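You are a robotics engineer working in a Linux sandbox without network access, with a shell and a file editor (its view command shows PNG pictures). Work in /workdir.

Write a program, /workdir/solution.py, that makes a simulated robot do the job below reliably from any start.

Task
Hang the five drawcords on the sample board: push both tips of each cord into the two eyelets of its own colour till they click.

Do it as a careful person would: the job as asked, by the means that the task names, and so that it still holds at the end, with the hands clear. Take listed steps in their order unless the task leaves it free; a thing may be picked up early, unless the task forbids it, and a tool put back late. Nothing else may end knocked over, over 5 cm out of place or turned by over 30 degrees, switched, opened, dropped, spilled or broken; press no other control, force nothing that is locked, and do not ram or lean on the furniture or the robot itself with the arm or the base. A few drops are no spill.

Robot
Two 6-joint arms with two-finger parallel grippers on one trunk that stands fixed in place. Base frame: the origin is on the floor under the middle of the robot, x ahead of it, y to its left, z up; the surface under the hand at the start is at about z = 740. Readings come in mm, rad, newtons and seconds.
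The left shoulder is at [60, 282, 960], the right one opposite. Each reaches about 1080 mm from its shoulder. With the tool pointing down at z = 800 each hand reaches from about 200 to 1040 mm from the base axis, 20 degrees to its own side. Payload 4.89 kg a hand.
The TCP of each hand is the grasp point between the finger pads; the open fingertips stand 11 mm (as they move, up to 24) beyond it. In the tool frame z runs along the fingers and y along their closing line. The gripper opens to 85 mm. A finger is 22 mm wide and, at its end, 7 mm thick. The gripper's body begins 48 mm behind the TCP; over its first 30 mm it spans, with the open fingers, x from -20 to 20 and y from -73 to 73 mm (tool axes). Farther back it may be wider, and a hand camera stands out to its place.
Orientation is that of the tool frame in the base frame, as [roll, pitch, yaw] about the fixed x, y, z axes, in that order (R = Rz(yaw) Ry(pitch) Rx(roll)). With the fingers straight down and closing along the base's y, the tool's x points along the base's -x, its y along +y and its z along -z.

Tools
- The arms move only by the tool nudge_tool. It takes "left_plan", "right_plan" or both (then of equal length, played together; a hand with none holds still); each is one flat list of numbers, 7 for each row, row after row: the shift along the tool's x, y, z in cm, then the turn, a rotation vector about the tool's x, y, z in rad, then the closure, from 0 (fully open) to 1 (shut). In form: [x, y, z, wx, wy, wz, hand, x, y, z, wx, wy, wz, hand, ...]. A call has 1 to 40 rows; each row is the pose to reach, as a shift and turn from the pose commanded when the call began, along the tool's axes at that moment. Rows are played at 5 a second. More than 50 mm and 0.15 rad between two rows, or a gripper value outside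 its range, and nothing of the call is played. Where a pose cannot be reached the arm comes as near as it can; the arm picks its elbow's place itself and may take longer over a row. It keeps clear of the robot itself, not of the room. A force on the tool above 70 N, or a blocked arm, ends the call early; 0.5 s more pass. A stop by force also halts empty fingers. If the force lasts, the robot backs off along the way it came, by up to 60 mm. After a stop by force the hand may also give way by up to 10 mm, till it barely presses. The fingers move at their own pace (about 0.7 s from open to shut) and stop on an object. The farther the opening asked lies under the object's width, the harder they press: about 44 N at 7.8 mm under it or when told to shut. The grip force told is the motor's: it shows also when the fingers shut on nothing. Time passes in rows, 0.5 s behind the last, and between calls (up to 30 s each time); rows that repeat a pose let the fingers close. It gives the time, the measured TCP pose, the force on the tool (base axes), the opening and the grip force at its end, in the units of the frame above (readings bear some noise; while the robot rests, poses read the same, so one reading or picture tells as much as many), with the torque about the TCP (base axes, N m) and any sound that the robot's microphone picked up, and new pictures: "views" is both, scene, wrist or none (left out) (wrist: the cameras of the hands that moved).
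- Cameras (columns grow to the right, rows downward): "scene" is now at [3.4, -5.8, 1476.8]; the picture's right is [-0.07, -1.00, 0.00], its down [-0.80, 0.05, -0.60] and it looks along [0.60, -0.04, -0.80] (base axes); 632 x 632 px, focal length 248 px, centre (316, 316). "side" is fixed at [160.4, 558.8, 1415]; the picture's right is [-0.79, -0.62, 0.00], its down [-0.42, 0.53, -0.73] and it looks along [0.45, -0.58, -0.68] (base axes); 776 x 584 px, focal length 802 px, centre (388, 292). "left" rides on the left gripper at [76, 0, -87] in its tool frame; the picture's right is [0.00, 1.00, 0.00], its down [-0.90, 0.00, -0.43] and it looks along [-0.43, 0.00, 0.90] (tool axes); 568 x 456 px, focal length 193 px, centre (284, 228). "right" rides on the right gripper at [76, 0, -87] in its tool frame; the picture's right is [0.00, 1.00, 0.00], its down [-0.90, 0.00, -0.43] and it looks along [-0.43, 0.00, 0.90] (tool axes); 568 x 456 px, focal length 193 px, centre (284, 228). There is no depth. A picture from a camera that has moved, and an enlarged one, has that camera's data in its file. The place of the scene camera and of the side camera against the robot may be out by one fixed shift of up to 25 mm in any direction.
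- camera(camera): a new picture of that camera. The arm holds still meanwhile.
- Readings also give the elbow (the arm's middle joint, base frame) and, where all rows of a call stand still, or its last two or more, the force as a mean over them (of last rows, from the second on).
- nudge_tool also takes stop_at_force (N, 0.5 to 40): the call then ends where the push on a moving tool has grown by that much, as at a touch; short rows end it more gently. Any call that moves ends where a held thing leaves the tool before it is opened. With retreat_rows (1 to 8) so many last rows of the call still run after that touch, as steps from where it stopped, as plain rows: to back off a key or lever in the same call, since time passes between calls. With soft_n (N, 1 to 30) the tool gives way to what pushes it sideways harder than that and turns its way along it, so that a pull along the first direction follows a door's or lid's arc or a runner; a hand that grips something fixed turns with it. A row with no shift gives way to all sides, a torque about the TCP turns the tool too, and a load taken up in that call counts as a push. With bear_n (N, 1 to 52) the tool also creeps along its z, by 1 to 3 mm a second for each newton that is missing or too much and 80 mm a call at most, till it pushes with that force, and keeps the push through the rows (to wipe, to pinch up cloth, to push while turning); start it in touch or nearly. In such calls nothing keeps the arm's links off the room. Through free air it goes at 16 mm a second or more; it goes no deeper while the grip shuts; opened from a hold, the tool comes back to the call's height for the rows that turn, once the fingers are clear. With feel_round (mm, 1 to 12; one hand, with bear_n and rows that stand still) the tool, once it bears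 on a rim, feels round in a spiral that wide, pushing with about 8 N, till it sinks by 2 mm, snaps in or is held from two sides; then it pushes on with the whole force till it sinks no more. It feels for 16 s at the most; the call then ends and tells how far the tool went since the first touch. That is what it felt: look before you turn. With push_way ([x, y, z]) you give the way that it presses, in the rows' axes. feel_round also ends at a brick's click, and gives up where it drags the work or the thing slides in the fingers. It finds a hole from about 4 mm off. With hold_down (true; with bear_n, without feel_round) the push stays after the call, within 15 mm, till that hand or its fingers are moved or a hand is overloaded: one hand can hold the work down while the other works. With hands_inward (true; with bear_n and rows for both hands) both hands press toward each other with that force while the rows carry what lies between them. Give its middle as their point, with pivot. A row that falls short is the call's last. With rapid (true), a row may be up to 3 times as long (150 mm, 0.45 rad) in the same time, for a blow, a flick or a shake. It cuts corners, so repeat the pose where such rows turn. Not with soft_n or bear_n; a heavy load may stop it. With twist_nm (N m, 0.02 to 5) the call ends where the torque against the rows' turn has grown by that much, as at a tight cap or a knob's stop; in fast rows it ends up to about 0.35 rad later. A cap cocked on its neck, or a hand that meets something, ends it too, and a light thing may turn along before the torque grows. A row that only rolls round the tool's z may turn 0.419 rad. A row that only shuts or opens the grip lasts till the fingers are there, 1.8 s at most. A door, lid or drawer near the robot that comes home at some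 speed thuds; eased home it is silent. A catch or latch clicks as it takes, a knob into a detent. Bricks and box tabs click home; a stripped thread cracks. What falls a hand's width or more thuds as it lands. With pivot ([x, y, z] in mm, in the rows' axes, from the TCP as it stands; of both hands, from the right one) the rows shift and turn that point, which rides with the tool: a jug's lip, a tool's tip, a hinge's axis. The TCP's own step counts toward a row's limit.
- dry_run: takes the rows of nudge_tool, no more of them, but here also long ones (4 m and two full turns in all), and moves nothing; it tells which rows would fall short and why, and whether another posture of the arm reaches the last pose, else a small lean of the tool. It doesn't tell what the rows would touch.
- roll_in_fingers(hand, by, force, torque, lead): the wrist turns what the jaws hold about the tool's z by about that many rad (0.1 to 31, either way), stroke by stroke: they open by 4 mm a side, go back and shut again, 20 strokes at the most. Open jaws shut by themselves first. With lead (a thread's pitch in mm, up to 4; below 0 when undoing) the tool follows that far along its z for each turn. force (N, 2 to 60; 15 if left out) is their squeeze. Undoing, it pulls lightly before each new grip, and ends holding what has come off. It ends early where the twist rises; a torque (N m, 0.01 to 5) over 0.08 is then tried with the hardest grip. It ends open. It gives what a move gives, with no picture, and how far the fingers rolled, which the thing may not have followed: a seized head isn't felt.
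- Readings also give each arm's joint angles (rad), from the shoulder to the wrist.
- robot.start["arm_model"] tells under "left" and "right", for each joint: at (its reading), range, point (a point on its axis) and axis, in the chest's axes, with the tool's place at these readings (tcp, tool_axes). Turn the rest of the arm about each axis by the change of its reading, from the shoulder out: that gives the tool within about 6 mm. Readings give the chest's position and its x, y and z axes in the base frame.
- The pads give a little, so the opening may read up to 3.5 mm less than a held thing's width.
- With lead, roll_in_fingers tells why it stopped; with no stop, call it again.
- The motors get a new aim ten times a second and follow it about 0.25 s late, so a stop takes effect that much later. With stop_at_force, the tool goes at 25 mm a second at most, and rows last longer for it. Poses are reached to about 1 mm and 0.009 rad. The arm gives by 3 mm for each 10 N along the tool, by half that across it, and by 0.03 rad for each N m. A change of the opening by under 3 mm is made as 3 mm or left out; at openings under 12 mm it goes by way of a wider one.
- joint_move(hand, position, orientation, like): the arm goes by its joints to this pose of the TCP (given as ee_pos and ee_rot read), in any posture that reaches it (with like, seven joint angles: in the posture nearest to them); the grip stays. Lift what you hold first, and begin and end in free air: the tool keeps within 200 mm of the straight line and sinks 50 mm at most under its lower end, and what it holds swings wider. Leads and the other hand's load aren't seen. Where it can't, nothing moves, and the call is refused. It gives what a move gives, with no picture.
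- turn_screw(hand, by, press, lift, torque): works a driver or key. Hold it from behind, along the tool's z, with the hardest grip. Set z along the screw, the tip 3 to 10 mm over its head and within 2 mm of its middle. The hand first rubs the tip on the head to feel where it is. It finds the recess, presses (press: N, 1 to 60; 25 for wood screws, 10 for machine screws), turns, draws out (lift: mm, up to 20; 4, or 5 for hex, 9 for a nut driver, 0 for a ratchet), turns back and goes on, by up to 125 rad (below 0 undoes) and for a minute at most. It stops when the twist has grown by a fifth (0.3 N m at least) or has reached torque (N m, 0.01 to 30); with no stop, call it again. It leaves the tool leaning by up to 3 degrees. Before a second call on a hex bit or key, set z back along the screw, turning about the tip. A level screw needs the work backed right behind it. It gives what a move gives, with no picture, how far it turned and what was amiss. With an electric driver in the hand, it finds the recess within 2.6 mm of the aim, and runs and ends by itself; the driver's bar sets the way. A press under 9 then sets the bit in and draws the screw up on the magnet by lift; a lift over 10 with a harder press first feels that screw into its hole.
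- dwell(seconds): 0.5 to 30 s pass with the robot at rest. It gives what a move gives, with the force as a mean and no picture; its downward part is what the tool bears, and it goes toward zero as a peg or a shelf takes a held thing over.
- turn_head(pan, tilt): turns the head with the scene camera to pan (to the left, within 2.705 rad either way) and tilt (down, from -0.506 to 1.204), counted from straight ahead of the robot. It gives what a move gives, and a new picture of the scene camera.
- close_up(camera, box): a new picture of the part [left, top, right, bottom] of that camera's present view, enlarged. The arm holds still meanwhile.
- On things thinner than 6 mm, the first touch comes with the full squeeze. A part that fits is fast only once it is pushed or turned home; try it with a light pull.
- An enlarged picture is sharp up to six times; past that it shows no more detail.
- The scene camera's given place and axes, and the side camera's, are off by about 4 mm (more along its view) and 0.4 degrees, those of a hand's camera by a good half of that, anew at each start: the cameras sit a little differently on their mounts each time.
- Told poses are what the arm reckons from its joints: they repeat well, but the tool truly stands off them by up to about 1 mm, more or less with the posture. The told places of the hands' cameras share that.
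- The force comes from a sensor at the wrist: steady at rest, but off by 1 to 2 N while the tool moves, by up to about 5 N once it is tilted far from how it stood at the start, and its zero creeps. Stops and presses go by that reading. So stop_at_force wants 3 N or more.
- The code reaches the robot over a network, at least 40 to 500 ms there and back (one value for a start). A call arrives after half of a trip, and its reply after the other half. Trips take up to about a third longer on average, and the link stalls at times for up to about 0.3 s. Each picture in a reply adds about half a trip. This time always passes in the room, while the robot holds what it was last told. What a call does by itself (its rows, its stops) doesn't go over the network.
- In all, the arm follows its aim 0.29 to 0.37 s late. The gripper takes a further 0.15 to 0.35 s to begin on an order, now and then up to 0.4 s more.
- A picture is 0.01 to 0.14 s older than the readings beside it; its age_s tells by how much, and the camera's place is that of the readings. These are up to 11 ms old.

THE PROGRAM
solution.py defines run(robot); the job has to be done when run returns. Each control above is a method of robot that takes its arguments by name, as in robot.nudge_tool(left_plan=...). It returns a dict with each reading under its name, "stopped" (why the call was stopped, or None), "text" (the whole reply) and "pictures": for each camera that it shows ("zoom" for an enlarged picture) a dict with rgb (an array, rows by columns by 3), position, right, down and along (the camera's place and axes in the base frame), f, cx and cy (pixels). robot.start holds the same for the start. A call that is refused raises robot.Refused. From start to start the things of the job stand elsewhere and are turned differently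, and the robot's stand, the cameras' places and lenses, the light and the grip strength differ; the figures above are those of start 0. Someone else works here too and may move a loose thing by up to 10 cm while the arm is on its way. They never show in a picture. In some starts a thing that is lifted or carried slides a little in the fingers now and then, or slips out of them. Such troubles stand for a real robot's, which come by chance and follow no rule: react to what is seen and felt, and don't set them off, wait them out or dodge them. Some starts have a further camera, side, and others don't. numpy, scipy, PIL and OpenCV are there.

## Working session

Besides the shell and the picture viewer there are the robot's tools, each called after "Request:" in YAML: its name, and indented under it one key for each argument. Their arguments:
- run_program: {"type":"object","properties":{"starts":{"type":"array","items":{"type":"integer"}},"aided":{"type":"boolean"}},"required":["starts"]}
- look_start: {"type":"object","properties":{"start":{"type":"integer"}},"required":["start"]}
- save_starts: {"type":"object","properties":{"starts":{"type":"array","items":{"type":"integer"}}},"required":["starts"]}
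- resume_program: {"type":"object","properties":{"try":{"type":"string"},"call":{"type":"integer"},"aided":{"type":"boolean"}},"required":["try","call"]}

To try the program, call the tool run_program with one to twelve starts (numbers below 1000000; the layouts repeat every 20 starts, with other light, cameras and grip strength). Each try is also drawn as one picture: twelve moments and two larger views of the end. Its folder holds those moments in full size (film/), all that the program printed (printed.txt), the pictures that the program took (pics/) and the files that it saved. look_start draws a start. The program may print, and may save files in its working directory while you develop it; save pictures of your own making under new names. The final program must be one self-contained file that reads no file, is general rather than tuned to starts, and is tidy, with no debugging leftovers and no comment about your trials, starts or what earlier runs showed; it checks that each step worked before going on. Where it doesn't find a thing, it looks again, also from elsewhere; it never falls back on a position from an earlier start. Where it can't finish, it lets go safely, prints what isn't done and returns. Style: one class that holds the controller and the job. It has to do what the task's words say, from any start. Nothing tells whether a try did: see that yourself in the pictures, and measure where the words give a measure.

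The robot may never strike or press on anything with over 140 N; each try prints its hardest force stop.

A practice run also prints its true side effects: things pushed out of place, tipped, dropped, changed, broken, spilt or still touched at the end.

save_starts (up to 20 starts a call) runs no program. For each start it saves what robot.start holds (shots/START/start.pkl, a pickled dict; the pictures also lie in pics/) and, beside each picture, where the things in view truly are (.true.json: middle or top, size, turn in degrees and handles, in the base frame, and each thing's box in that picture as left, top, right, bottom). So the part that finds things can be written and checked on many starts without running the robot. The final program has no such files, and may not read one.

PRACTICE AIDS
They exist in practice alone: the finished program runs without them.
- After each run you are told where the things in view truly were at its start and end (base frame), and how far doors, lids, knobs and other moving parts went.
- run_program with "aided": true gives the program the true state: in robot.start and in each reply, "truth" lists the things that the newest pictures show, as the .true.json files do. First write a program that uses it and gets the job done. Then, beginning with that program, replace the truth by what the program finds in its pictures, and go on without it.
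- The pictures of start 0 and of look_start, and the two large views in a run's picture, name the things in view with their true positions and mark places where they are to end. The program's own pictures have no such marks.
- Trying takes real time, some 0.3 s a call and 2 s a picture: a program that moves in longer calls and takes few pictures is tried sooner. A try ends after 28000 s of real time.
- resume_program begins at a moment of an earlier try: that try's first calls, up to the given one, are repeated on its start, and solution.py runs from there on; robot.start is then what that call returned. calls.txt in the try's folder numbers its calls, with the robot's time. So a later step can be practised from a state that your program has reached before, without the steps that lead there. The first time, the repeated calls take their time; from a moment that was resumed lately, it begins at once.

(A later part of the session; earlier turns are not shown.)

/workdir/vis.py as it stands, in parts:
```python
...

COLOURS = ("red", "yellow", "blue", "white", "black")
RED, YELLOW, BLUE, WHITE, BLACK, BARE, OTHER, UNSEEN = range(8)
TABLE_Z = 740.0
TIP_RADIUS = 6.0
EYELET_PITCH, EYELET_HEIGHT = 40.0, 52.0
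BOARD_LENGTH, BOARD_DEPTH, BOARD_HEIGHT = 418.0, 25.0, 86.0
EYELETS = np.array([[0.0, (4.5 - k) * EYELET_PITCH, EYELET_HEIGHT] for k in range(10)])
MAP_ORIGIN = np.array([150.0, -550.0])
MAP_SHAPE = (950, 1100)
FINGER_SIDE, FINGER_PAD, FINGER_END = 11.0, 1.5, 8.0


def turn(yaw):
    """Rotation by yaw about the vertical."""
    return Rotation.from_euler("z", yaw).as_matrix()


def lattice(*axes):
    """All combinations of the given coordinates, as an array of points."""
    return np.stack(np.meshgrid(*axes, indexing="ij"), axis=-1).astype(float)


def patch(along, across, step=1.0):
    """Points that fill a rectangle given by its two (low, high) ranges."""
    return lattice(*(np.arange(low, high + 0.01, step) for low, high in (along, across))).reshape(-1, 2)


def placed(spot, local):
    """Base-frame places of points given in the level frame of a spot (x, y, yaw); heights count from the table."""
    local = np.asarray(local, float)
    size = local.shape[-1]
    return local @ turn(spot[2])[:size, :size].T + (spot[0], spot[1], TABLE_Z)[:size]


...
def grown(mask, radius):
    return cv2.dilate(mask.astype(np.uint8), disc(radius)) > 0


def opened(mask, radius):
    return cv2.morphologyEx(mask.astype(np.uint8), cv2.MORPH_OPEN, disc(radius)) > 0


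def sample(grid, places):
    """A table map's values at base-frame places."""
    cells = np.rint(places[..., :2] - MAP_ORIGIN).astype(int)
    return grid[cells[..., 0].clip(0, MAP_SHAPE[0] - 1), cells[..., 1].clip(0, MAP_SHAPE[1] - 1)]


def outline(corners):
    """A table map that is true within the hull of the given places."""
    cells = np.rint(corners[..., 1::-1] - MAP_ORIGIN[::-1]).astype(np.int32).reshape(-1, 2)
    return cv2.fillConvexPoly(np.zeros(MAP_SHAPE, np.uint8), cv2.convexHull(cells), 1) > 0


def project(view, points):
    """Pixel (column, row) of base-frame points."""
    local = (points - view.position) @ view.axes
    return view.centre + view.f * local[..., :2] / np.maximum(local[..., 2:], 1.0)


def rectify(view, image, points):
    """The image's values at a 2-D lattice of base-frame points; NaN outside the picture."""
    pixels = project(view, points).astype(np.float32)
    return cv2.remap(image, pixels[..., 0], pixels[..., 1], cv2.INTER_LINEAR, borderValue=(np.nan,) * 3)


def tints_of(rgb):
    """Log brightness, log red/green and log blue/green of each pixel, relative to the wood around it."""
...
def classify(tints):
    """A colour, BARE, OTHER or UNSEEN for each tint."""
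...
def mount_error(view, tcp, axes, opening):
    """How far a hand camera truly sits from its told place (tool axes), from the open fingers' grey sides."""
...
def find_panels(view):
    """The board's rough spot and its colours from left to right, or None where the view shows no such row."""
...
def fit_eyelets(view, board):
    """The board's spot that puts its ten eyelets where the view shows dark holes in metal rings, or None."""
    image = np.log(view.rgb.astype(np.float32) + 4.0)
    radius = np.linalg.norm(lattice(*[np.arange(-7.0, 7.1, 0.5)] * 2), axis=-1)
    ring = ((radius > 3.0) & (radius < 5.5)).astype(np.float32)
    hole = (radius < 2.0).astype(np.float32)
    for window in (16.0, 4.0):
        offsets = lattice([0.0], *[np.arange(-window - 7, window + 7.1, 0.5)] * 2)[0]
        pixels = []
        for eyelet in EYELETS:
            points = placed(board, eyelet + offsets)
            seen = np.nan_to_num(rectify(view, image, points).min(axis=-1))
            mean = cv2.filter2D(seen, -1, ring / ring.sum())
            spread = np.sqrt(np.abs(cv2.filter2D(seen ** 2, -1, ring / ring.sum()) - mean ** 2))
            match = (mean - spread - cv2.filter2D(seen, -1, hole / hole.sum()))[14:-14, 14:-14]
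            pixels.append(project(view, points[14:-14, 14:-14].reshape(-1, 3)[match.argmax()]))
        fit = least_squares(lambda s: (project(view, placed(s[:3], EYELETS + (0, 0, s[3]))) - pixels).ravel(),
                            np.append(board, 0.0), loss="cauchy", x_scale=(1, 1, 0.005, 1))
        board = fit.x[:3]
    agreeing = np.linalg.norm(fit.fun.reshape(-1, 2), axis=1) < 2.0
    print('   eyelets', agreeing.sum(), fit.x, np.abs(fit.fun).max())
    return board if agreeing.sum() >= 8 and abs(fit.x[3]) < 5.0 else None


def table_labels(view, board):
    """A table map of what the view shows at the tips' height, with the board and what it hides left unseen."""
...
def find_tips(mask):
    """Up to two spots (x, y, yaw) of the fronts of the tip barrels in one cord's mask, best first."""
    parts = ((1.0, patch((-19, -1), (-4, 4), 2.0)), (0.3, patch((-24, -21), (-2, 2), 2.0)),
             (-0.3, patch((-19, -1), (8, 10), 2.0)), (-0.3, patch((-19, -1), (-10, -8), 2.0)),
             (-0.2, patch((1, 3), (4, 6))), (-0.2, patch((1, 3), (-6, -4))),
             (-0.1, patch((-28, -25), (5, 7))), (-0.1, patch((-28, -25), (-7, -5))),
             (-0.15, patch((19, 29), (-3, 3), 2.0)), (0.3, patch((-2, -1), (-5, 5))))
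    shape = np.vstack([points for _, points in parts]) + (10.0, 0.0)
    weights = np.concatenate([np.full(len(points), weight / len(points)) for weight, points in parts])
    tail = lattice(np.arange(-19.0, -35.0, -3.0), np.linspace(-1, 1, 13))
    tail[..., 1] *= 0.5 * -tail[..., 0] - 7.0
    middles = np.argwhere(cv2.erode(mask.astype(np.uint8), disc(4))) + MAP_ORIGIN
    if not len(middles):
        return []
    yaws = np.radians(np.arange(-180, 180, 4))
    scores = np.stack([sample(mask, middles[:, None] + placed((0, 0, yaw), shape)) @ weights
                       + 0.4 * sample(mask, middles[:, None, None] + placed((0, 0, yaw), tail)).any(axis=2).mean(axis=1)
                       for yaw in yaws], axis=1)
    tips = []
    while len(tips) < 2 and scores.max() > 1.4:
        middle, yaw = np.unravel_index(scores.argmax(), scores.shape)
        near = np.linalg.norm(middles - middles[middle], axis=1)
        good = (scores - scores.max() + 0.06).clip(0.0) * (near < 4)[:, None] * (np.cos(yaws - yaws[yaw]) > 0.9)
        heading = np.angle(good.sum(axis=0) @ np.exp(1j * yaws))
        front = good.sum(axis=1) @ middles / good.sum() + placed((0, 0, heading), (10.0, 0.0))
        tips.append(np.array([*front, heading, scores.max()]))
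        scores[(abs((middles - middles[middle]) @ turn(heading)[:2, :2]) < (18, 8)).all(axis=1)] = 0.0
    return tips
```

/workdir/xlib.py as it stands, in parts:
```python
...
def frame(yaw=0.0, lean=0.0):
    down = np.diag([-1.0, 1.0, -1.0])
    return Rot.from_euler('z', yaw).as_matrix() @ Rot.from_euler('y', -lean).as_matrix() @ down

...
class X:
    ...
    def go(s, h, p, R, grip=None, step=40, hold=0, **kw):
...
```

```bash
cd /workdir && python3 - <<'E'
v=open('vis.py').read()
head='''"""Hang the five drawcords on the sample board.

The robot maps the table with its hand cameras, does one step and maps it again. A step either lays a cord
aside, or plugs a cord's first tip and leaves the second one lying in front of it, or plugs that second tip.

Lengths are in mm and angles in rad. A spot is (x, y, yaw) on the table, a pose is (x, y, z, yaw, pitch, roll)
counted from fingers straight down, and a table map is an array with one cell for each square millimetre.
"""
'''
v=v.replace("    print('   eyelets', agreeing.sum(), fit.x, np.abs(fit.fun).max())\n","")
v=v.replace("scores.max() > 1.4","scores.max() > 1.6").replace("tips.append(np.array([*front, heading, scores.max()]))","tips.append(np.append(front, heading))")
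i=v.index('COLOURS ='); j=v.index('def turn')
consts='''COLOURS = ("red", "yellow", "blue", "white", "black")
RED, YELLOW, BLUE, WHITE, BLACK, BARE, OTHER, UNSEEN = range(8)

TABLE_Z = 740.0
MAP_ORIGIN, MAP_SHAPE = np.array([150.0, -550.0]), (950, 1100)
TIP_RADIUS, PIN_LENGTH = 6.0, 16.0
EYELET_PITCH, EYELET_HEIGHT = 40.0, 52.0
EYELETS = np.array([[0.0, (4.5 - k) * EYELET_PITCH, EYELET_HEIGHT] for k in range(10)])
BOARD_LENGTH, BOARD_DEPTH, BOARD_HEIGHT = 418.0, 25.0, 86.0
LOW, BULKY, TALL = 12.0, 60.0, 300.0  # heights assumed for cords, for other things, and for walls and stands
LANE_LENGTH, LANE_WIDTH = 345.0, 100.0  # the strip before a pair of eyelets that hanging a cord takes
LOOP_LENGTH = 190.0  # how far a hung cord reaches out from the board

SIDES = {"left": 1, "right": -1}
ARM_AXIS, ARM_OFFSET, ARM_SPAN = np.array([60.0, 420.0]), 134.0, 803.0
WRIST_AHEAD, WRIST_LEVEL, WRIST_RANGE = 100.0, 718.0, 2.98
DOWN = np.diag([-1.0, 1.0, -1.0])
FINGER_SIDE, FINGER_PAD, FINGER_END = 11.0, 1.5, 8.0
FINGER_LENGTH = 24.0  # from the TCP to the ends of nearly shut fingers
CLEAR_OF_FINGERS = 0.04  # the slope in a hand's picture below which the fingers may show
AJAR, SHUT = 0.75, 1.0
HOLD_BACK = 14.0  # from the front of a barrel to where it is gripped
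HOVER_Z, CARRY_Z, SURVEY_Z = 880.0, 1090.0, 1120.0
MAX_STEPS = 70


'''
body='''

def heading(hand, place):
    """The tool's yaw at which the wrist stands in the middle of its range."""
    x, y = place[:2] - ARM_AXIS * (1, SIDES[hand])
    return np.arctan2(y, x) + SIDES[hand] * np.arcsin(ARM_OFFSET / np.hypot(x, y))


def wrist_yaw(hand, spot):
    """The nearest yaw to the spot's that the wrist can take there; in doubt it goes round by the inner side."""
    middle = heading(hand, spot)
    lowest = middle - np.pi - 0.1 * SIDES[hand]
    return np.clip(lowest + (spot[2] - lowest) % (2 * np.pi), middle - WRIST_RANGE, middle + WRIST_RANGE)


def longest_reach(z):
    """How far from its first axis an arm holds the tool upright at this height."""
    return np.hypot(np.sqrt(ARM_SPAN ** 2 - (z - WRIST_LEVEL) ** 2) + WRIST_AHEAD, ARM_OFFSET)


def reaches(hand, places):
    """Whether the hand can work at these places, clear of the resting hand and of the walls."""
    x, y = places[..., 0], places[..., 1] * SIDES[hand]
    radius = np.hypot(x - ARM_AXIS[0], y - ARM_AXIS[1])
    return (radius > 330.0) & (radius < longest_reach(HOVER_Z)) & (y > -140.0) & (y < 340.0)


def upright(hand, place, z, yaw):
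    """The pose with the fingers straight down over a place, drawn in as far as the arm's length asks."""
    axis = ARM_AXIS * (1, SIDES[hand])
    arm = place[:2] - axis
    return np.array([*(axis + arm * min(1.0, longest_reach(z) / np.linalg.norm(arm))), z, yaw, 0.0, 0.0])


def tool_axes(pose):
    return Rotation.from_euler("ZYX", pose[3:]).as_matrix() @ DOWN


def hand_fits(heights, spots, thickness):
    """For each spot, whether the hand can come down round something this thick without meeting anything."""
    inner = thickness / 2 + 3.0
    parts = ((patch((-12, 12), (inner, 20), 2.0), 0.0), (patch((-12, 12), (-20, -inner), 2.0), 0.0),
             (patch((-16, 16), (-44, 44), 4.0), LOW), (patch((-24, 24), (-68, 68), 4.0), BULKY),
             (patch((-104, 48), (-48, 48), 8.0), BOARD_HEIGHT), (patch((-32, 32), (-80, 80), 8.0), BOARD_HEIGHT))
    points = np.vstack([points for points, _ in parts])
    room = np.concatenate([np.full(len(points), height) for points, height in parts])
    return np.array([(sample(heights, placed(spot, points)) > room).sum() <= 1 for spot in spots], bool)


def find_cord(mask):
    """The most cord-like group of cells in one colour's mask, or None."""
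    count, groups = cv2.connectedComponents(grown(mask, 10).astype(np.uint8))
    thick = np.bincount(groups[opened(mask, 4)], minlength=count)
    thin = np.bincount(groups[mask], minlength=count) - thick
    scores = (thin + 2 * np.minimum(thick, 600)) * (thin > 0.5 * thick) * (thin > 300)
    return mask & (groups == scores.argmax()) if scores.any() else None


def pinch_spots(cord):
    """Spots along a cord's bare stretches, those farthest from its tips first."""
    barrels = opened(cord, 4)
    depth = cv2.GaussianBlur(cord.astype(np.float32), (0, 0), 1.5)
    places = np.argwhere((depth > 0.6) & ~grown(barrels, 14))[::3] + MAP_ORIGIN
    yaws = np.radians(np.arange(0, 180, 10))
    line = patch((-11, 11), (0, 0))
    along = np.stack([sample(depth, places[:, None] + placed((0, 0, yaw), line)).mean(axis=1) for yaw in yaws], axis=1)
    if not len(places):
        return np.zeros((0, 3))
    merit = 60.0 * along.max(axis=1)
    if barrels.any():
        merit += sample(ndimage.distance_transform_edt(~barrels), places).clip(0.0, 125.0)
    order = [index for index in np.argsort(-merit) if along[index].max() > 0.5]
    return np.column_stack([places, yaws[along.argmax(axis=1)]])[order]


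class CordHanger:
    """Drives the two arms and hangs the cords. A step that goes wrong raises RuntimeError."""

    def __init__(self, robot):
        self.robot = robot
        self.readings = robot.start
        self.closure = dict.fromkeys(SIDES, 0.0)
        self.mount = {hand: np.zeros(3) for hand in SIDES}
        self.lens = {hand: self.lens_of(hand, robot.start["pictures"][hand]) for hand in SIDES}
        self.board = None
        self.order = []  # the colours along the board, from left to right
        self.labels = np.full(MAP_SHAPE, UNSEEN, np.uint8)
        self.heights = np.zeros(MAP_SHAPE)
        self.cords = {}  # the cells of each cord that is not hung yet
        self.filled = set()  # the eyelets with a tip in them, as last seen
        self.clicked = set()  # those whose tip was heard to go home
        self.grip_z = TABLE_Z + FINGER_LENGTH  # the TCP's height when the held thing lay on the table
        self.misses = []  # the spots where a grasp failed
        self.setbacks = dict.fromkeys(range(len(COLOURS)), 0)
        self.target = None

    # Motion

    def pose(self, hand):
        position = np.array(self.readings[hand + "_ee_pos"])
        angles = Rotation.from_matrix(self.axes(hand) @ DOWN).as_euler("ZYX")
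        middle = heading(hand, position)
        return np.array([*position, middle + (angles[0] - middle + np.pi) % (2 * np.pi) - np.pi, *angles[1:]])

    def axes(self, hand):
        return Rotation.from_euler("xyz", self.readings[hand + "_ee_rot"]).as_matrix()

    def opening(self, hand):
        return self.readings[hand + "_gripper_width"]

    def holds(self, hand):
        return self.closure[hand] == SHUT and self.opening(hand) > 1.5

    def heard(self, sound):
        return any(line.startswith("heard") and sound in line for line in self.readings["text"].splitlines())

    def play(self, rows, **options):
        """Play up to 40 poses for each hand in one call."""
        plans = {}
        for hand, poses in rows.items():
            position, axes = self.pose(hand)[:3], self.axes(hand)
            plans[hand + "_plan"] = [
                float(value) for pose in poses for value in (
                    *((pose[:3] - position) @ axes / 10.0),
                    *Rotation.from_matrix(axes.T @ tool_axes(pose)).as_rotvec(), self.closure[hand])]
        self.readings = self.robot.nudge_tool(**plans, **options)
        if self.heard("pop") and self.target is not None:
            self.clicked -= set(self.eyelets_of(self.target))

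    def rows_through(self, hand, path, step):
        rows = [self.pose(hand)]
        for pose in path:
            change = pose - rows[-1]
            count = int(max(np.linalg.norm(change[:3]) / step, np.linalg.norm(change[3:]) / 0.12)) + 1
            rows += list(np.linspace(rows[-1], pose, count + 1)[1:])
        return rows[1:]

    def move(self, paths, step=40.0):
        """Take the hands together through their lists of poses, at most step mm a row."""
        rows = {hand: self.rows_through(hand, path, step) for hand, path in paths.items()}
        length = max(map(len, rows.values()))
        rows = {hand: poses + poses[-1:] * (length - len(poses)) for hand, poses in rows.items()}
        for first in range(0, length, 40):
            self.play({hand: poses[first:first + 40] for hand, poses in rows.items()})
            if self.readings["stopped"]:
                raise RuntimeError(f"a move was stopped: {self.readings['stopped']}")
        for hand, poses in rows.items():
            if np.linalg.norm(self.pose(hand)[:3] - poses[-1][:3]) > 12.0:
                raise RuntimeError(f"the {hand} hand fell short")

    def feel(self, hand, pose, force, step=3.0):
        """Go slowly toward a pose; true if a touch ended the move."""
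        self.play({hand: self.rows_through(hand, [pose], step)[:40]}, stop_at_force=force)
        return bool(self.readings["stopped"])

    def set_fingers(self, hand, closure):
        self.closure[hand] = closure
        self.play({hand: [self.pose(hand)]})

    def rise(self, hand, z):
        """The way straight up to a height."""
        pose = self.pose(hand)
        return [upright(hand, pose, level, pose[3]) for level in np.linspace(pose[2], max(z, pose[2]), 5)[1:]]

    def rest(self, hand):
        """The way to where a hand waits while the other works."""
        return self.rise(hand, HOVER_Z) + [np.array([470.0, 330.0 * SIDES[hand], SURVEY_Z, 0.0, 0.0, 0.0])]

    # Seeing

    def lens_of(self, hand, picture):
        """A hand camera's full view in the tool frame."""
        axes = self.axes(hand)
        return SimpleNamespace(
            position=(np.array(picture["position"]) - self.readings[hand + "_ee_pos"]) @ axes,
            axes=axes.T @ np.column_stack([picture[name] for name in ("right", "down", "along")]),
            f=picture["f"], centre=np.array([picture["cx"], picture["cy"]]), size=picture["rgb"].shape[1::-1])

    def look(self, hand, points, with_fingers=False):
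        """A hand camera's view, enlarged to take in the given points."""
        lens, axes = self.lens[hand], self.axes(hand)
        pixels = project(lens, (points.reshape(-1, 3) - self.pose(hand)[:3]) @ axes)
        bottom = lens.size[1] if with_fingers else lens.centre[1] + CLEAR_OF_FINGERS * lens.f
        pixels = pixels.clip(0, (lens.size[0], bottom))
        box = [int(value) for value in (*pixels.min(axis=0), *pixels.max(axis=0))]
        picture = self.robot.close_up(camera=hand, box=box)["pictures"]["zoom"]
        view = SimpleNamespace(
            rgb=picture["rgb"], tints=tints_of(picture["rgb"]), position=picture["position"] + axes @ self.mount[hand],
            axes=np.column_stack([picture[name] for name in ("right", "down", "along")]),
            f=picture["f"], centre=np.array([picture["cx"], picture["cy"]]) - 0.5)
        view.tints[max(int(view.centre[1] + CLEAR_OF_FINGERS * view.f), 0):] = np.nan
        return view

    def calibrate(self, hand):
        """Find where the hand's camera truly sits, from the open fingers."""
        for _ in range(4):
            tcp, axes = self.pose(hand)[:3], self.axes(hand)
            view = self.look(hand, tcp + lattice([FINGER_SIDE], [-56, 56], [-18, 22]) @ axes.T, with_fingers=True)
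            error = mount_error(view, tcp, axes, self.opening(hand))
            if error is not None:
                self.mount[hand] = error
                return
            self.move({hand: [self.pose(hand) - (30.0, 0, 0, 0, 0, 0)]})

    def locate_board(self):
        """Find the board from high up, then measure it by its eyelets from near by."""
        for hand, x, y in (("right", 500, -20), ("left", 500, 60), ("right", 440, -120), ("left", 600, 0)):
            self.move({other: self.rest(other) for other in SIDES})
            self.move({hand: [np.array([x, y, 1060.0, 0.0, -0.45, 0.0])]})
            found = find_panels(self.look(hand, lattice([520, 950], [-380, 380], [TABLE_Z, TABLE_Z + BOARD_HEIGHT])))
            if found is None:
                continue
            rough, self.order = found
            self.move({hand: [np.array([*placed(rough, (-140.0, 0.0, 170.0)), rough[2], -0.65, 0.0])]})
            view = self.look(hand, placed(rough, lattice([0.0], [-230, 230], [0.0, BOARD_HEIGHT])))
            self.board = fit_eyelets(view, rough)
            if self.board is not None:
                return True
        return False

    def map_area(self, hand, along, across):
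        """Look at a rectangle given in the board's frame and enter it in the table map."""
        view = self.look(hand, placed(self.board, lattice(along, across, [0.0, EYELET_HEIGHT])))
        self.enter(view, outline(placed(self.board, lattice(along, across))))
        return view

    def enter(self, view, area):
        labels = table_labels(view, self.board)
        fresh = (labels != UNSEEN) & (area | (self.labels == UNSEEN))
        self.labels[fresh] = labels[fresh]

    def stand_over(self, along, lean):
        self.move({hand: self.rise(hand, HOVER_Z) + [
            np.array([*placed(self.board, (along, 170.0 * side)), SURVEY_Z, self.board[2], -lean, 0.0])]
            for hand, side in SIDES.items()})

    def survey(self):
        """Map the table before the board, and behind it too if a cord is missing, and see which eyelets are filled."""
        self.labels[:] = UNSEEN
        self.filled = set()
        self.stand_over(-130.0, -0.05)
        for hand, side in SIDES.items():
            self.map_area(hand, (-480, -220), (0, 380 * side))
            view = self.map_area(hand, (-220, 20), (0, 380 * side))
            self.filled |= {k for k in range(len(EYELETS)) if EYELETS[k, 1] * side > 0 and self.shows_tip(view, k)}
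        self.clicked &= self.filled
        self.read_map()
        if any(colour not in self.cords or not find_tips(self.cords[colour]) for colour in self.pending()):
            self.stand_over(-20.0, 0.35)
            for hand, side in SIDES.items():
                self.map_area(hand, (20, 320), (0, 340 * side))
            self.read_map()

    def shows_tip(self, view, eyelet):
        barrel = lattice(np.arange(-20.0, -9.0), np.arange(-3.0, 4.0), [0.0])[:, :, 0]
        labels = classify(rectify(view, view.tints, placed(self.board, EYELETS[eyelet] + barrel)))
        return (labels == self.order[eyelet // 2]).mean() > 0.5

    def read_map(self):
        """Work out from the table map where the loose cords lie and how high things stand."""
        taken = (self.labels != BARE) & (self.labels != UNSEEN)
        bulky = grown(opened(taken, 12), 4)
        self.heights = np.where(opened(taken, 1), LOW, 0.0)
        self.heights[bulky] = BULKY
        self.heights[bulky & self.strip((BOARD_DEPTH + 40, 900), (-900, 900))] = TALL
        for eyelet in self.filled:
            self.heights[self.strip((-70, 0), EYELETS[eyelet, 1] + (-TIP_RADIUS, TIP_RADIUS))] = BULKY
        self.heights[self.strip((0, BOARD_DEPTH), (-BOARD_LENGTH / 2, BOARD_LENGTH / 2))] = BOARD_HEIGHT
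        cords = {colour: find_cord((self.labels == colour) & ~bulky) for colour in self.pending()}
        self.cords = {colour: cord for colour, cord in cords.items() if cord is not None}

    # Planning

    def strip(self, along, across):
        """A table map of a rectangle given in the board's frame."""
        return outline(placed(self.board, lattice(along, across)))

    def eyelets_of(self, colour):
        """The colour's left and right eyelet."""
        return 2 * self.order.index(colour), 2 * self.order.index(colour) + 1

    def pending(self):
        return [colour for colour in self.order if not self.clicked.issuperset(self.eyelets_of(colour))]

    def lane(self, colour, length=LANE_LENGTH):
        middle = EYELETS[list(self.eyelets_of(colour)), 1].mean()
        return self.strip((-length, 0), (middle - LANE_WIDTH / 2, middle + LANE_WIDTH / 2))

    def hands_for(self, colour):
        """The hands that reach both ends of the colour's lane, the nearer one first."""
        ends = placed(self.board, [EYELETS[k] - (out, 0, 0) for k in self.eyelets_of(colour) for out in (30, 280)])
        hands = sorted(SIDES, key=lambda hand: -SIDES[hand] * ends[:, 1].mean())
        return [hand for hand in hands if reaches(hand, ends).all()] or hands[:1]

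    def grasps(self, colour, hand, by_tip):
        """The spots where the hand can take a cord by a tip, or else by its bare length, best first."""
        cord = self.cords.get(colour)
        if cord is None:
            return []
        if by_tip:
            spots = [np.append(placed(tip, (-HOLD_BACK - 2.0, 0.0)), tip[2]) for tip in find_tips(cord)]
        else:
            spots = [spot + (0, 0, flip) for spot in pinch_spots(cord)
                     for flip in ((0, np.pi) if np.cos(spot[2]) > 0 else (np.pi, 0))]
        spots = [np.append(spot[:2], wrist_yaw(hand, spot)) for spot in spots if reaches(hand, spot)
                 and sum(np.linalg.norm(spot[:2] - miss[:2]) < 10.0 for miss in self.misses) < 2]
        fits = hand_fits(self.heights, spots, 2 * TIP_RADIUS if by_tip else 8.0)
        return [spot for spot, fit in zip(spots, fits) if fit]

    def tip_grasp(self, colour, hands):
        """The first (hand, spot) that takes one of the cord's tips, or None."""
        return next(((hand, spot) for hand in hands for spot in self.grasps(colour, hand, True)), None)

    def lies_under(self, colour):
        """The cords that seem to lie across this one: it shows in pieces and they touch it."""
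        cord = self.cords[colour]
        _, pieces = cv2.connectedComponents(cord.astype(np.uint8))
        if (np.bincount(pieces[cord]) > 100).sum() < 2:
            return set()
        near = grown(cord, 2)
        return {other for other, cells in self.cords.items() if other != colour and (cells & near).sum() > 10}

    def in_the_way(self, colour):
        """The loose cords that lie in a colour's lane or across its cord, the uppermost first."""
        lane = self.lane(colour)
        others = {other for other, cells in self.cords.items() if other != colour and (cells & lane).sum() > 40}
        return sorted(others | self.lies_under(colour), key=lambda other: len(self.lies_under(other)))

    def parking_spot(self, colour, hand):
        """Where to lay a cord aside: the spot of its middle, with the yaw toward its tips."""
        cost = np.zeros(MAP_SHAPE)
        for other in self.order:
            if other not in self.pending():
                cost += 30.0 * self.lane(other, LOOP_LENGTH + 20)
            elif other != colour:
                cost += (30.0 if other == self.target else 2.0) * self.lane(other)
        cost += 10.0 * grown((self.heights > 0) & ~grown(self.cords[colour], 3), 8)
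        cost += 100.0 * (grown(self.heights > LOW, 20) | (self.labels == UNSEEN) | self.strip((-70, 900), (-900, 900)))
        places = placed(self.board, patch((-460, -80), (-340, 340), 20.0))
        places = places[reaches(hand, places)]
        options = []
        for yaw in self.board[2] + np.radians(np.arange(0, 360, 45)):
            shape = np.vstack([patch((-20, 60), (-60, 60), 10.0), patch((70, 180), (-80, 80), 10.0)])
            tips = places[:, None] + placed((0, 0, yaw), [(130, -60), (130, 60)])
            total = (sample(cost, places[:, None] + placed((0, 0, yaw), shape)).mean(axis=1)
                     + 3.0 * ~reaches(self.hands_for(colour)[0], tips).any(axis=1)
                     + 1.0 * ~reaches(self.hands_for(colour)[0], tips).all(axis=1)
                     + 50.0 * ~reaches(hand, places + placed((0, 0, yaw), (190, 0)))
                     + 0.1 * (1.0 - np.cos(yaw - self.board[2])))
            options.append((total.min(), np.append(places[total.argmin()], yaw)))
        return min(options, key=lambda option: option[0])

    # Handling

    def pick(self, hand, colour, spot, by_tip):
        """Hover over a spot, look again from near by, and take the cord there."""
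        other = next(name for name in SIDES if name != hand)
        self.closure[hand] = AJAR
        self.misses.append(spot)
        self.move({other: self.rest(other),
                   hand: [upright(hand, spot, z, spot[2]) for z in (HOVER_Z + 100.0, HOVER_Z)]})
        self.enter(self.look(hand, placed(spot, lattice([-75, 40], [-65, 65], [0.0]))),
                   outline(placed(spot, lattice([-75, 40], [-65, 65]))))
        self.read_map()
        spots = [seen for seen in self.grasps(colour, hand, by_tip)
                 if np.linalg.norm(seen[:2] - spot[:2]) < 25.0 and abs(seen[2] - spot[2]) < 0.7]
        if not spots:
            raise RuntimeError(f"the {COLOURS[colour]} cord can't be taken where it was seen")
        spot, level = spots[0], TABLE_Z + FINGER_LENGTH
        self.move({hand: [upright(hand, spot, z, spot[2]) for z in (HOVER_Z - 10.0, level + 20.0)]})
        if not self.feel(hand, upright(hand, spot, level - 6.0, spot[2]), 4.0) or self.pose(hand)[2] > level + 2.5:
            raise RuntimeError("the fingers did not come down on the table")
        self.grip_z = self.pose(hand)[2] + 1.0
        self.move({hand: [upright(hand, spot, self.grip_z, spot[2])]})
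        self.set_fingers(hand, SHUT)
        if not (10.0 < self.opening(hand) < 13.5 if by_tip else 1.5 < self.opening(hand) < 6.0):
            self.set_fingers(hand, AJAR)
            raise RuntimeError(f"the fingers missed the {COLOURS[colour]} cord")
        self.misses.pop()

    def lay(self, hand, end, trail):
        """Lift the held cord clear and bring it down to a pose on a slant, so that it trails out the given way."""
        top = upright(hand, end[:2] + placed((0, 0, trail), (CARRY_Z - end[2], 0.0)), CARRY_Z, end[3])
        self.move({hand: self.rise(hand, CARRY_Z) + [top]}, step=30.0)
        self.check_hold(hand)
        self.move({hand: [end]}, step=25.0)
        self.check_hold(hand)

    def check_hold(self, hand):
        if not self.holds(hand):
            raise RuntimeError("the cord slipped out of the fingers")

    def let_go(self, hand):
        self.set_fingers(hand, AJAR)
        self.move({hand: self.rise(hand, HOVER_Z)})

    def put_down(self, hand):
        """Set what the hand holds on the table, clear of the board, and let go."""
        pose = self.pose(hand)
        along, across = (pose[:2] - self.board[:2]) @ turn(self.board[2])[:2, :2]
        if pose[2] > self.grip_z + 10.0:
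            place = placed(self.board, (min(along, -120.0), across))
            self.move({hand: [upright(hand, place, z, pose[3]) for z in (pose[2], self.grip_z + 25.0)]}, step=25.0)
            self.feel(hand, upright(hand, place, self.grip_z, pose[3]), 4.0)
        self.let_go(hand)

    def at_eyelet(self, hand, eyelet, gap, above=0.0):
        """The pose that holds a tip in line with an eyelet, with this gap between its barrel and the board."""
        place = placed(self.board, EYELETS[eyelet] - (HOLD_BACK + gap, 0, 0))
        return upright(hand, place, self.grip_z + EYELET_HEIGHT - TIP_RADIUS + above, self.board[2])

    def gap(self, hand):
        """How far the held barrel is from the board."""
        return (self.board[:2] - self.pose(hand)[:2]) @ turn(self.board[2])[:2, 0] - HOLD_BACK

    def plug(self, hand, eyelet):
        """Feel the held tip into an eyelet, push till it clicks, and let go."""
        for spread in (4.0, 8.0):
            self.move({hand: [self.at_eyelet(hand, eyelet, PIN_LENGTH + 5.0)]}, step=10.0)
            self.play({hand: [self.pose(hand)] * 3}, bear_n=20.0, feel_round=spread, push_way=[-1.0, 0.0, 0.0])
            if not self.heard("snap") and self.gap(hand) < PIN_LENGTH / 2:
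                self.play({hand: [self.pose(hand)] * 10}, bear_n=48.0, push_way=[-1.0, 0.0, 0.0])
            if self.heard("snap"):
                self.clicked.add(eyelet)
                self.let_go(hand)
                return
            self.check_hold(hand)
        raise RuntimeError("the tip did not click into its eyelet")

    def hang_first(self, hand, colour, spot):
        """Plug one tip into the eyelet on the hand's own side, with the cord laid out along its lane."""
        eyelet = self.eyelets_of(colour)[hand == "right"]
        self.pick(hand, colour, spot, True)
        self.lay(hand, self.at_eyelet(hand, eyelet, PIN_LENGTH + 12.0), self.board[2] + np.pi + 0.1 * SIDES[hand])
        self.plug(hand, eyelet)

    def hang_second(self, hand, colour, spot, eyelet):
        """Bring the free tip of a half-hung cord round to the other eyelet and plug it."""
        self.pick(hand, colour, spot, True)
        start, end = self.pose(hand), self.at_eyelet(hand, eyelet, PIN_LENGTH + 20.0, above=25.0)
        lifted = start + 0.1 * (end - start) + (0.0, 0.0, 50.0, 0.0, 0.0, 0.0)
        self.move({hand: [lifted, end, self.at_eyelet(hand, eyelet, PIN_LENGTH + 12.0)]}, step=25.0)
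        self.check_hold(hand)
        self.plug(hand, eyelet)

    def unplug(self, hand, eyelet):
        """Draw a tip out of its eyelet and put it on the table."""
        other = next(name for name in SIDES if name != hand)
        self.closure[hand] = AJAR
        self.grip_z = TABLE_Z + FINGER_LENGTH + 1.0
        self.move({other: self.rest(other), hand: [self.at_eyelet(hand, eyelet, 1.0, above) for above in (150.0, 35.0)]})
        if self.feel(hand, self.at_eyelet(hand, eyelet, 1.0), 5.0):
            raise RuntimeError("the fingers met something beside the eyelet")
        self.set_fingers(hand, SHUT)
        self.check_hold(hand)
        self.clicked.discard(eyelet)
        self.move({hand: [self.at_eyelet(hand, eyelet, PIN_LENGTH + 10.0)]}, step=4.0)
        self.put_down(hand)

    def lay_aside(self, colour):
        """Pinch a cord near its middle and lay it where it hinders least; false if no hand can take it."""
        options = [(*self.parking_spot(colour, hand), hand, spots[0])
                   for hand in SIDES if (spots := self.grasps(colour, hand, False))]
        if not options:
            return False
        _, goal, hand, spot = min(options, key=lambda option: option[0] - 0.002 * SIDES[option[2]] * option[3][1])
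        self.pick(hand, colour, spot, False)
        yaw = min((wrist_yaw(hand, goal + (0, 0, quarter)) for quarter in (np.pi / 2, -np.pi / 2)),
                  key=lambda yaw: abs(yaw - heading(hand, goal)))
        self.lay(hand, upright(hand, goal, self.grip_z + 15.0, yaw), goal[2])
        self.feel(hand, upright(hand, goal, self.grip_z + 1.0, yaw), 4.0)
        self.let_go(hand)
        return True

    # The job

    def finish_cord(self, colour):
        """Go on with a cord that has a tip in an eyelet; one that can't be finished as it lies is drawn out again."""
        left, right = self.eyelets_of(colour)
        hands = self.hands_for(colour)
        loose = [eyelet for eyelet in (left, right) if eyelet in self.filled - self.clicked]
        if loose:
            return self.unplug(hands[0], loose[0])
        done, free, natural = (left, right, "left") if left in self.clicked else (right, left, "right")
        grasp = self.tip_grasp(colour, sorted(hands, key=lambda hand: hand != natural))
        if grasp is None:
            return self.unplug(hands[0], done)
        return self.hang_second(grasp[0], colour, grasp[1], free)

    def step(self):
        """Do the most useful next thing."""
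        begun = [colour for colour in self.pending() if self.filled & set(self.eyelets_of(colour))]
        if begun:
            self.target = begun[0]
            return self.finish_cord(self.target)
        plans = {colour: (self.in_the_way(colour), self.tip_grasp(colour, self.hands_for(colour)))
                 for colour in self.cords}
        for colour in sorted(plans, key=lambda colour: len(plans[colour][0]) + (plans[colour][1] is None)
                             + 0.3 * self.setbacks[colour] - 0.2 * (colour == self.target)):
            self.target = colour
            blockers, grasp = plans[colour]
            if any(self.lay_aside(blocker) for blocker in blockers):
                return None
            if grasp is not None:
                return self.hang_first(grasp[0], colour, grasp[1])
            if self.lay_aside(colour):
                return None
        self.misses.clear()
        raise RuntimeError("no cord that is left can be taken")

    def free_hands(self):
        """After a setback, leave nothing held and both hands above the work."""
        for hand in SIDES:
            for action in (self.put_down if self.holds(hand) else self.let_go, self.let_go):
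                try:
                    action(hand)
                    break
                except (RuntimeError, self.robot.Refused) as trouble:
                    print(f"While freeing the {hand} hand: {trouble}")

    def run(self):
        self.move({hand: self.rest(hand) for hand in SIDES})
        for hand in SIDES:
            self.calibrate(hand)
        if not self.locate_board():
            print("Not done: the sample board was not found, so no cord is hung.")
            return
        for _ in range(MAX_STEPS):
            try:
                self.survey()
                if not self.pending():
                    print("All five cords are hung.")
                    return
                self.step()
            except (RuntimeError, self.robot.Refused) as trouble:
                print(f"Setback: {trouble}")
                if self.target is not None:
                    self.setbacks[self.target] += 1
                self.free_hands()
        print("Not done: not hung by both tips:", ", ".join(COLOURS[colour] for colour in self.pending()))


def run(robot):
    CordHanger(robot).run()
'''
open('hanger.py','w').write(head+v[:i]+consts+v[j:]+body)
E
cat > dev.py <<'E'


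# ---- development hooks
import sys, time, pickle, traceback
np.set_printoptions(precision=2, suppress=True, linewidth=200)
PAL=np.array([[0,0,255],[0,220,255],[255,80,0],[255,255,255],[0,0,0],[60,90,130],[0,200,0],[128,0,128]],'u1')
LOG=None
def log(*a): print(*a,file=LOG,flush=True)
def draw(s,marks=()):
    im=PAL[s.labels].copy(); im[s.heights>LOW]=(im[s.heights>LOW]*0.5+(0,100,0)).astype('u1')
    for c,m in s.cords.items():
        im[grown(m,3)&~grown(m,2)]=(PAL[c]*0.5+60).astype('u1')
    for sp,col in marks:
        a=(sp[:2]-MAP_ORIGIN)[::-1]; b=(placed(sp,(35.0,0))-MAP_ORIGIN)[::-1]
        cv2.circle(im,tuple(a.astype(int)),9,col,1); cv2.line(im,tuple(a.astype(int)),tuple(b.astype(int)),col,2)
    return np.ascontiguousarray(im[::-1,::-1][60:,130:-130])
class Dev(CordHanger):
    n=0; calls=0; ns=0; limit=1e9
    def play(s,rows,**o):
        super().play(rows,**o); r=s.readings; s.calls+=1
        extra=[l for l in r['text'].split('\n') if not l.startswith(('left','right','clock','chest','head'))]
        for h in rows:
            log('   ',s.calls,r['clock'],h[0],len(rows[h]),s.pose(h),'err',(s.pose(h)-rows[h][-1])[:3],'F',r[h+'_contact_force'],'w',r[h+'_gripper_width'],o or '',r['stopped'] or '',[e[:90] for e in extra if e] or '')
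    def look(s,hand,points,**k):
        s.calls+=1; v=super().look(hand,points,**k); s.views.append({k:x for k,x in vars(v).items() if k!='tints'}); return v
    views=[]
    def survey(s):
        s.ns+=1
        if s.ns>s.limit: raise SystemError('limit')
        s.views=[]; t=time.process_time(); super().survey()
        log('SURVEY',s.ns,'call',s.calls,'t',s.readings['clock'],'cpu %.1f'%(time.process_time()-t),'filled',sorted(s.filled),'clicked',sorted(s.clicked),{COLOURS[c]:int(m.sum()) for c,m in s.cords.items()})
        s.marks=[(t,(255,0,255)) for c,m in s.cords.items() for t in find_tips(m)]
        cv2.imwrite('map%02d.png'%s.ns,draw(s,s.marks))
        pickle.dump(dict(views=s.views,board=s.board,order=s.order,filled=s.filled,clicked=s.clicked,labels=cv2.imencode('.png',s.labels)[1],target=s.target),open('survey%02d.pkl'%s.ns,'wb'))
    def pick(s,hand,colour,spot,by_tip):
        log('  PICK',hand,COLOURS[colour],spot,'tip' if by_tip else 'pinch','target',COLOURS[s.target])
        s.marks.append((spot,(0,255,0))); cv2.imwrite('map%02d.png'%s.ns,draw(s,s.marks))
        try: super().pick(hand,colour,spot,by_tip)
        except RuntimeError:
            cv2.imwrite('miss%02d.png'%s.ns,draw(s,s.marks)); raise
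    def lay(s,hand,end,trail):
        log('  LAY',end,round(trail,2)); super().lay(hand,end,trail)
    def plug(s,hand,eyelet):
        t=s.readings['clock']; s.seat=None
        try: super().plug(hand,eyelet)
        finally: log('  PLUG',hand,eyelet,eyelet in s.clicked,'t %.1f'%(s.readings['clock']-t),'seat',None if s.seat is None else s.seat-s.at_eyelet(hand,eyelet,0.0))
    def let_go(s,hand):
        s.seat=s.pose(hand); super().let_go(hand)
    def unplug(s,hand,eyelet):
        log('  UNPLUG',hand,eyelet); super().unplug(hand,eyelet)
    def free_hands(s):
        log('  SETBACK',sys.exc_info()[1]); super().free_hands()
    def locate_board(s):
        ok=super().locate_board(); log('BOARD',s.board,s.order,s.mount); return ok
def run(robot):
    global LOG
    LOG=open('log.txt','w'); d=Dev(robot); d.limit=LIMIT
    try: d.run()
    except SystemError: print('limit')
    except Exception: traceback.print_exc(file=LOG); LOG.flush(); raise
    print('surveys',d.ns,'clock',d.readings['clock'])
E
cat > build.sh <<'E'
#!/bin/sh
# usage: build.sh [survey limit] [extra file]
cd /workdir; (cat hanger.py dev.py; echo "LIMIT=${1:-40}"; [ -n "$2" ] && cat $2) > solution.py; python3 -m py_compile solution.py
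E
chmod +x build.sh; ./build.sh 4; python3 --version; wc hanger.py
```

```text
Python 3.13.15
  792  4780 40865 hanger.py
```

Request:
run_program:
  starts: [0]
  aided: true

```text
start 0: the program ran to its end; ended at 151 s after 75 calls; force stops 0; side effects: none; picture: runs/010_start0/film.png
truly, at the start (base frame, mm): red drawcord middle [566.0, 104.0, 743.0]; red cord tip middle [655.0, 109.0, 746.0], turned -101.0 degrees; red cord tip middle [647.0, 68.0, 746.0], turned -101.0 degrees; yellow drawcord middle [564.0, 246.0, 743.0]; yellow cord tip middle [654.0, 247.0, 746.0], turned -106.0 degrees; yellow cord tip middle [643.0, 207.0, 746.0], turned -106.0 degrees; blue drawcord middle [496.0, -127.0, 743.0]; blue cord tip middle [574.0, -85.0, 746.0], turned -75.0 degrees; blue cord tip middle [585.0, -125.0, 746.0], turned -75.0 degrees; white drawcord middle [560.0, -23.0, 743.0]; white cord tip middle [640.0, 15.0, 746.0], turned -78.0 degrees; white cord tip middle [649.0, -26.0, 746.0], turned -78.0 degrees; black drawcord middle [573.0, -237.0, 743.0]; black cord tip middle [656.0, -204.0, 746.0], turned -82.0 degrees; black cord tip middle [662.0, -245.0, 746.0], turned -82.0 degrees; large lock housing middle [685.0, 374.0, 766.0], turned -90.0 degrees
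truly, at the end (base frame, mm): red drawcord middle [470.0, 174.0, 743.0]; red cord tip middle [478.0, 281.0, 746.0], turned -17.0 degrees; red cord tip middle [578.0, 175.0, 746.0], turned -77.0 degrees; yellow drawcord middle [565.0, 245.0, 743.0]; yellow cord tip middle [655.0, 247.0, 746.0], turned -106.0 degrees; yellow cord tip middle [643.0, 207.0, 746.0], turned -106.0 degrees; blue drawcord middle [496.0, -127.0, 743.0]; blue cord tip middle [574.0, -85.0, 746.0], turned -75.0 degrees; blue cord tip middle [585.0, -125.0, 746.0], turned -75.0 degrees; white drawcord middle [560.0, -23.0, 743.0]; white cord tip middle [640.0, 15.0, 746.0], turned -78.0 degrees; white cord tip middle [649.0, -26.0, 746.0], turned -78.0 degrees; black drawcord middle [573.0, -237.0, 743.0]; black cord tip middle [656.0, -204.0, 746.0], turned -82.0 degrees; black cord tip middle [662.0, -245.0, 746.0], turned -82.0 degrees; large lock spring middle [501.0, 290.0, 763.0], turned -90.0 degrees
Setback: the left hand fell short
limit
surveys 5 clock 150.7
```

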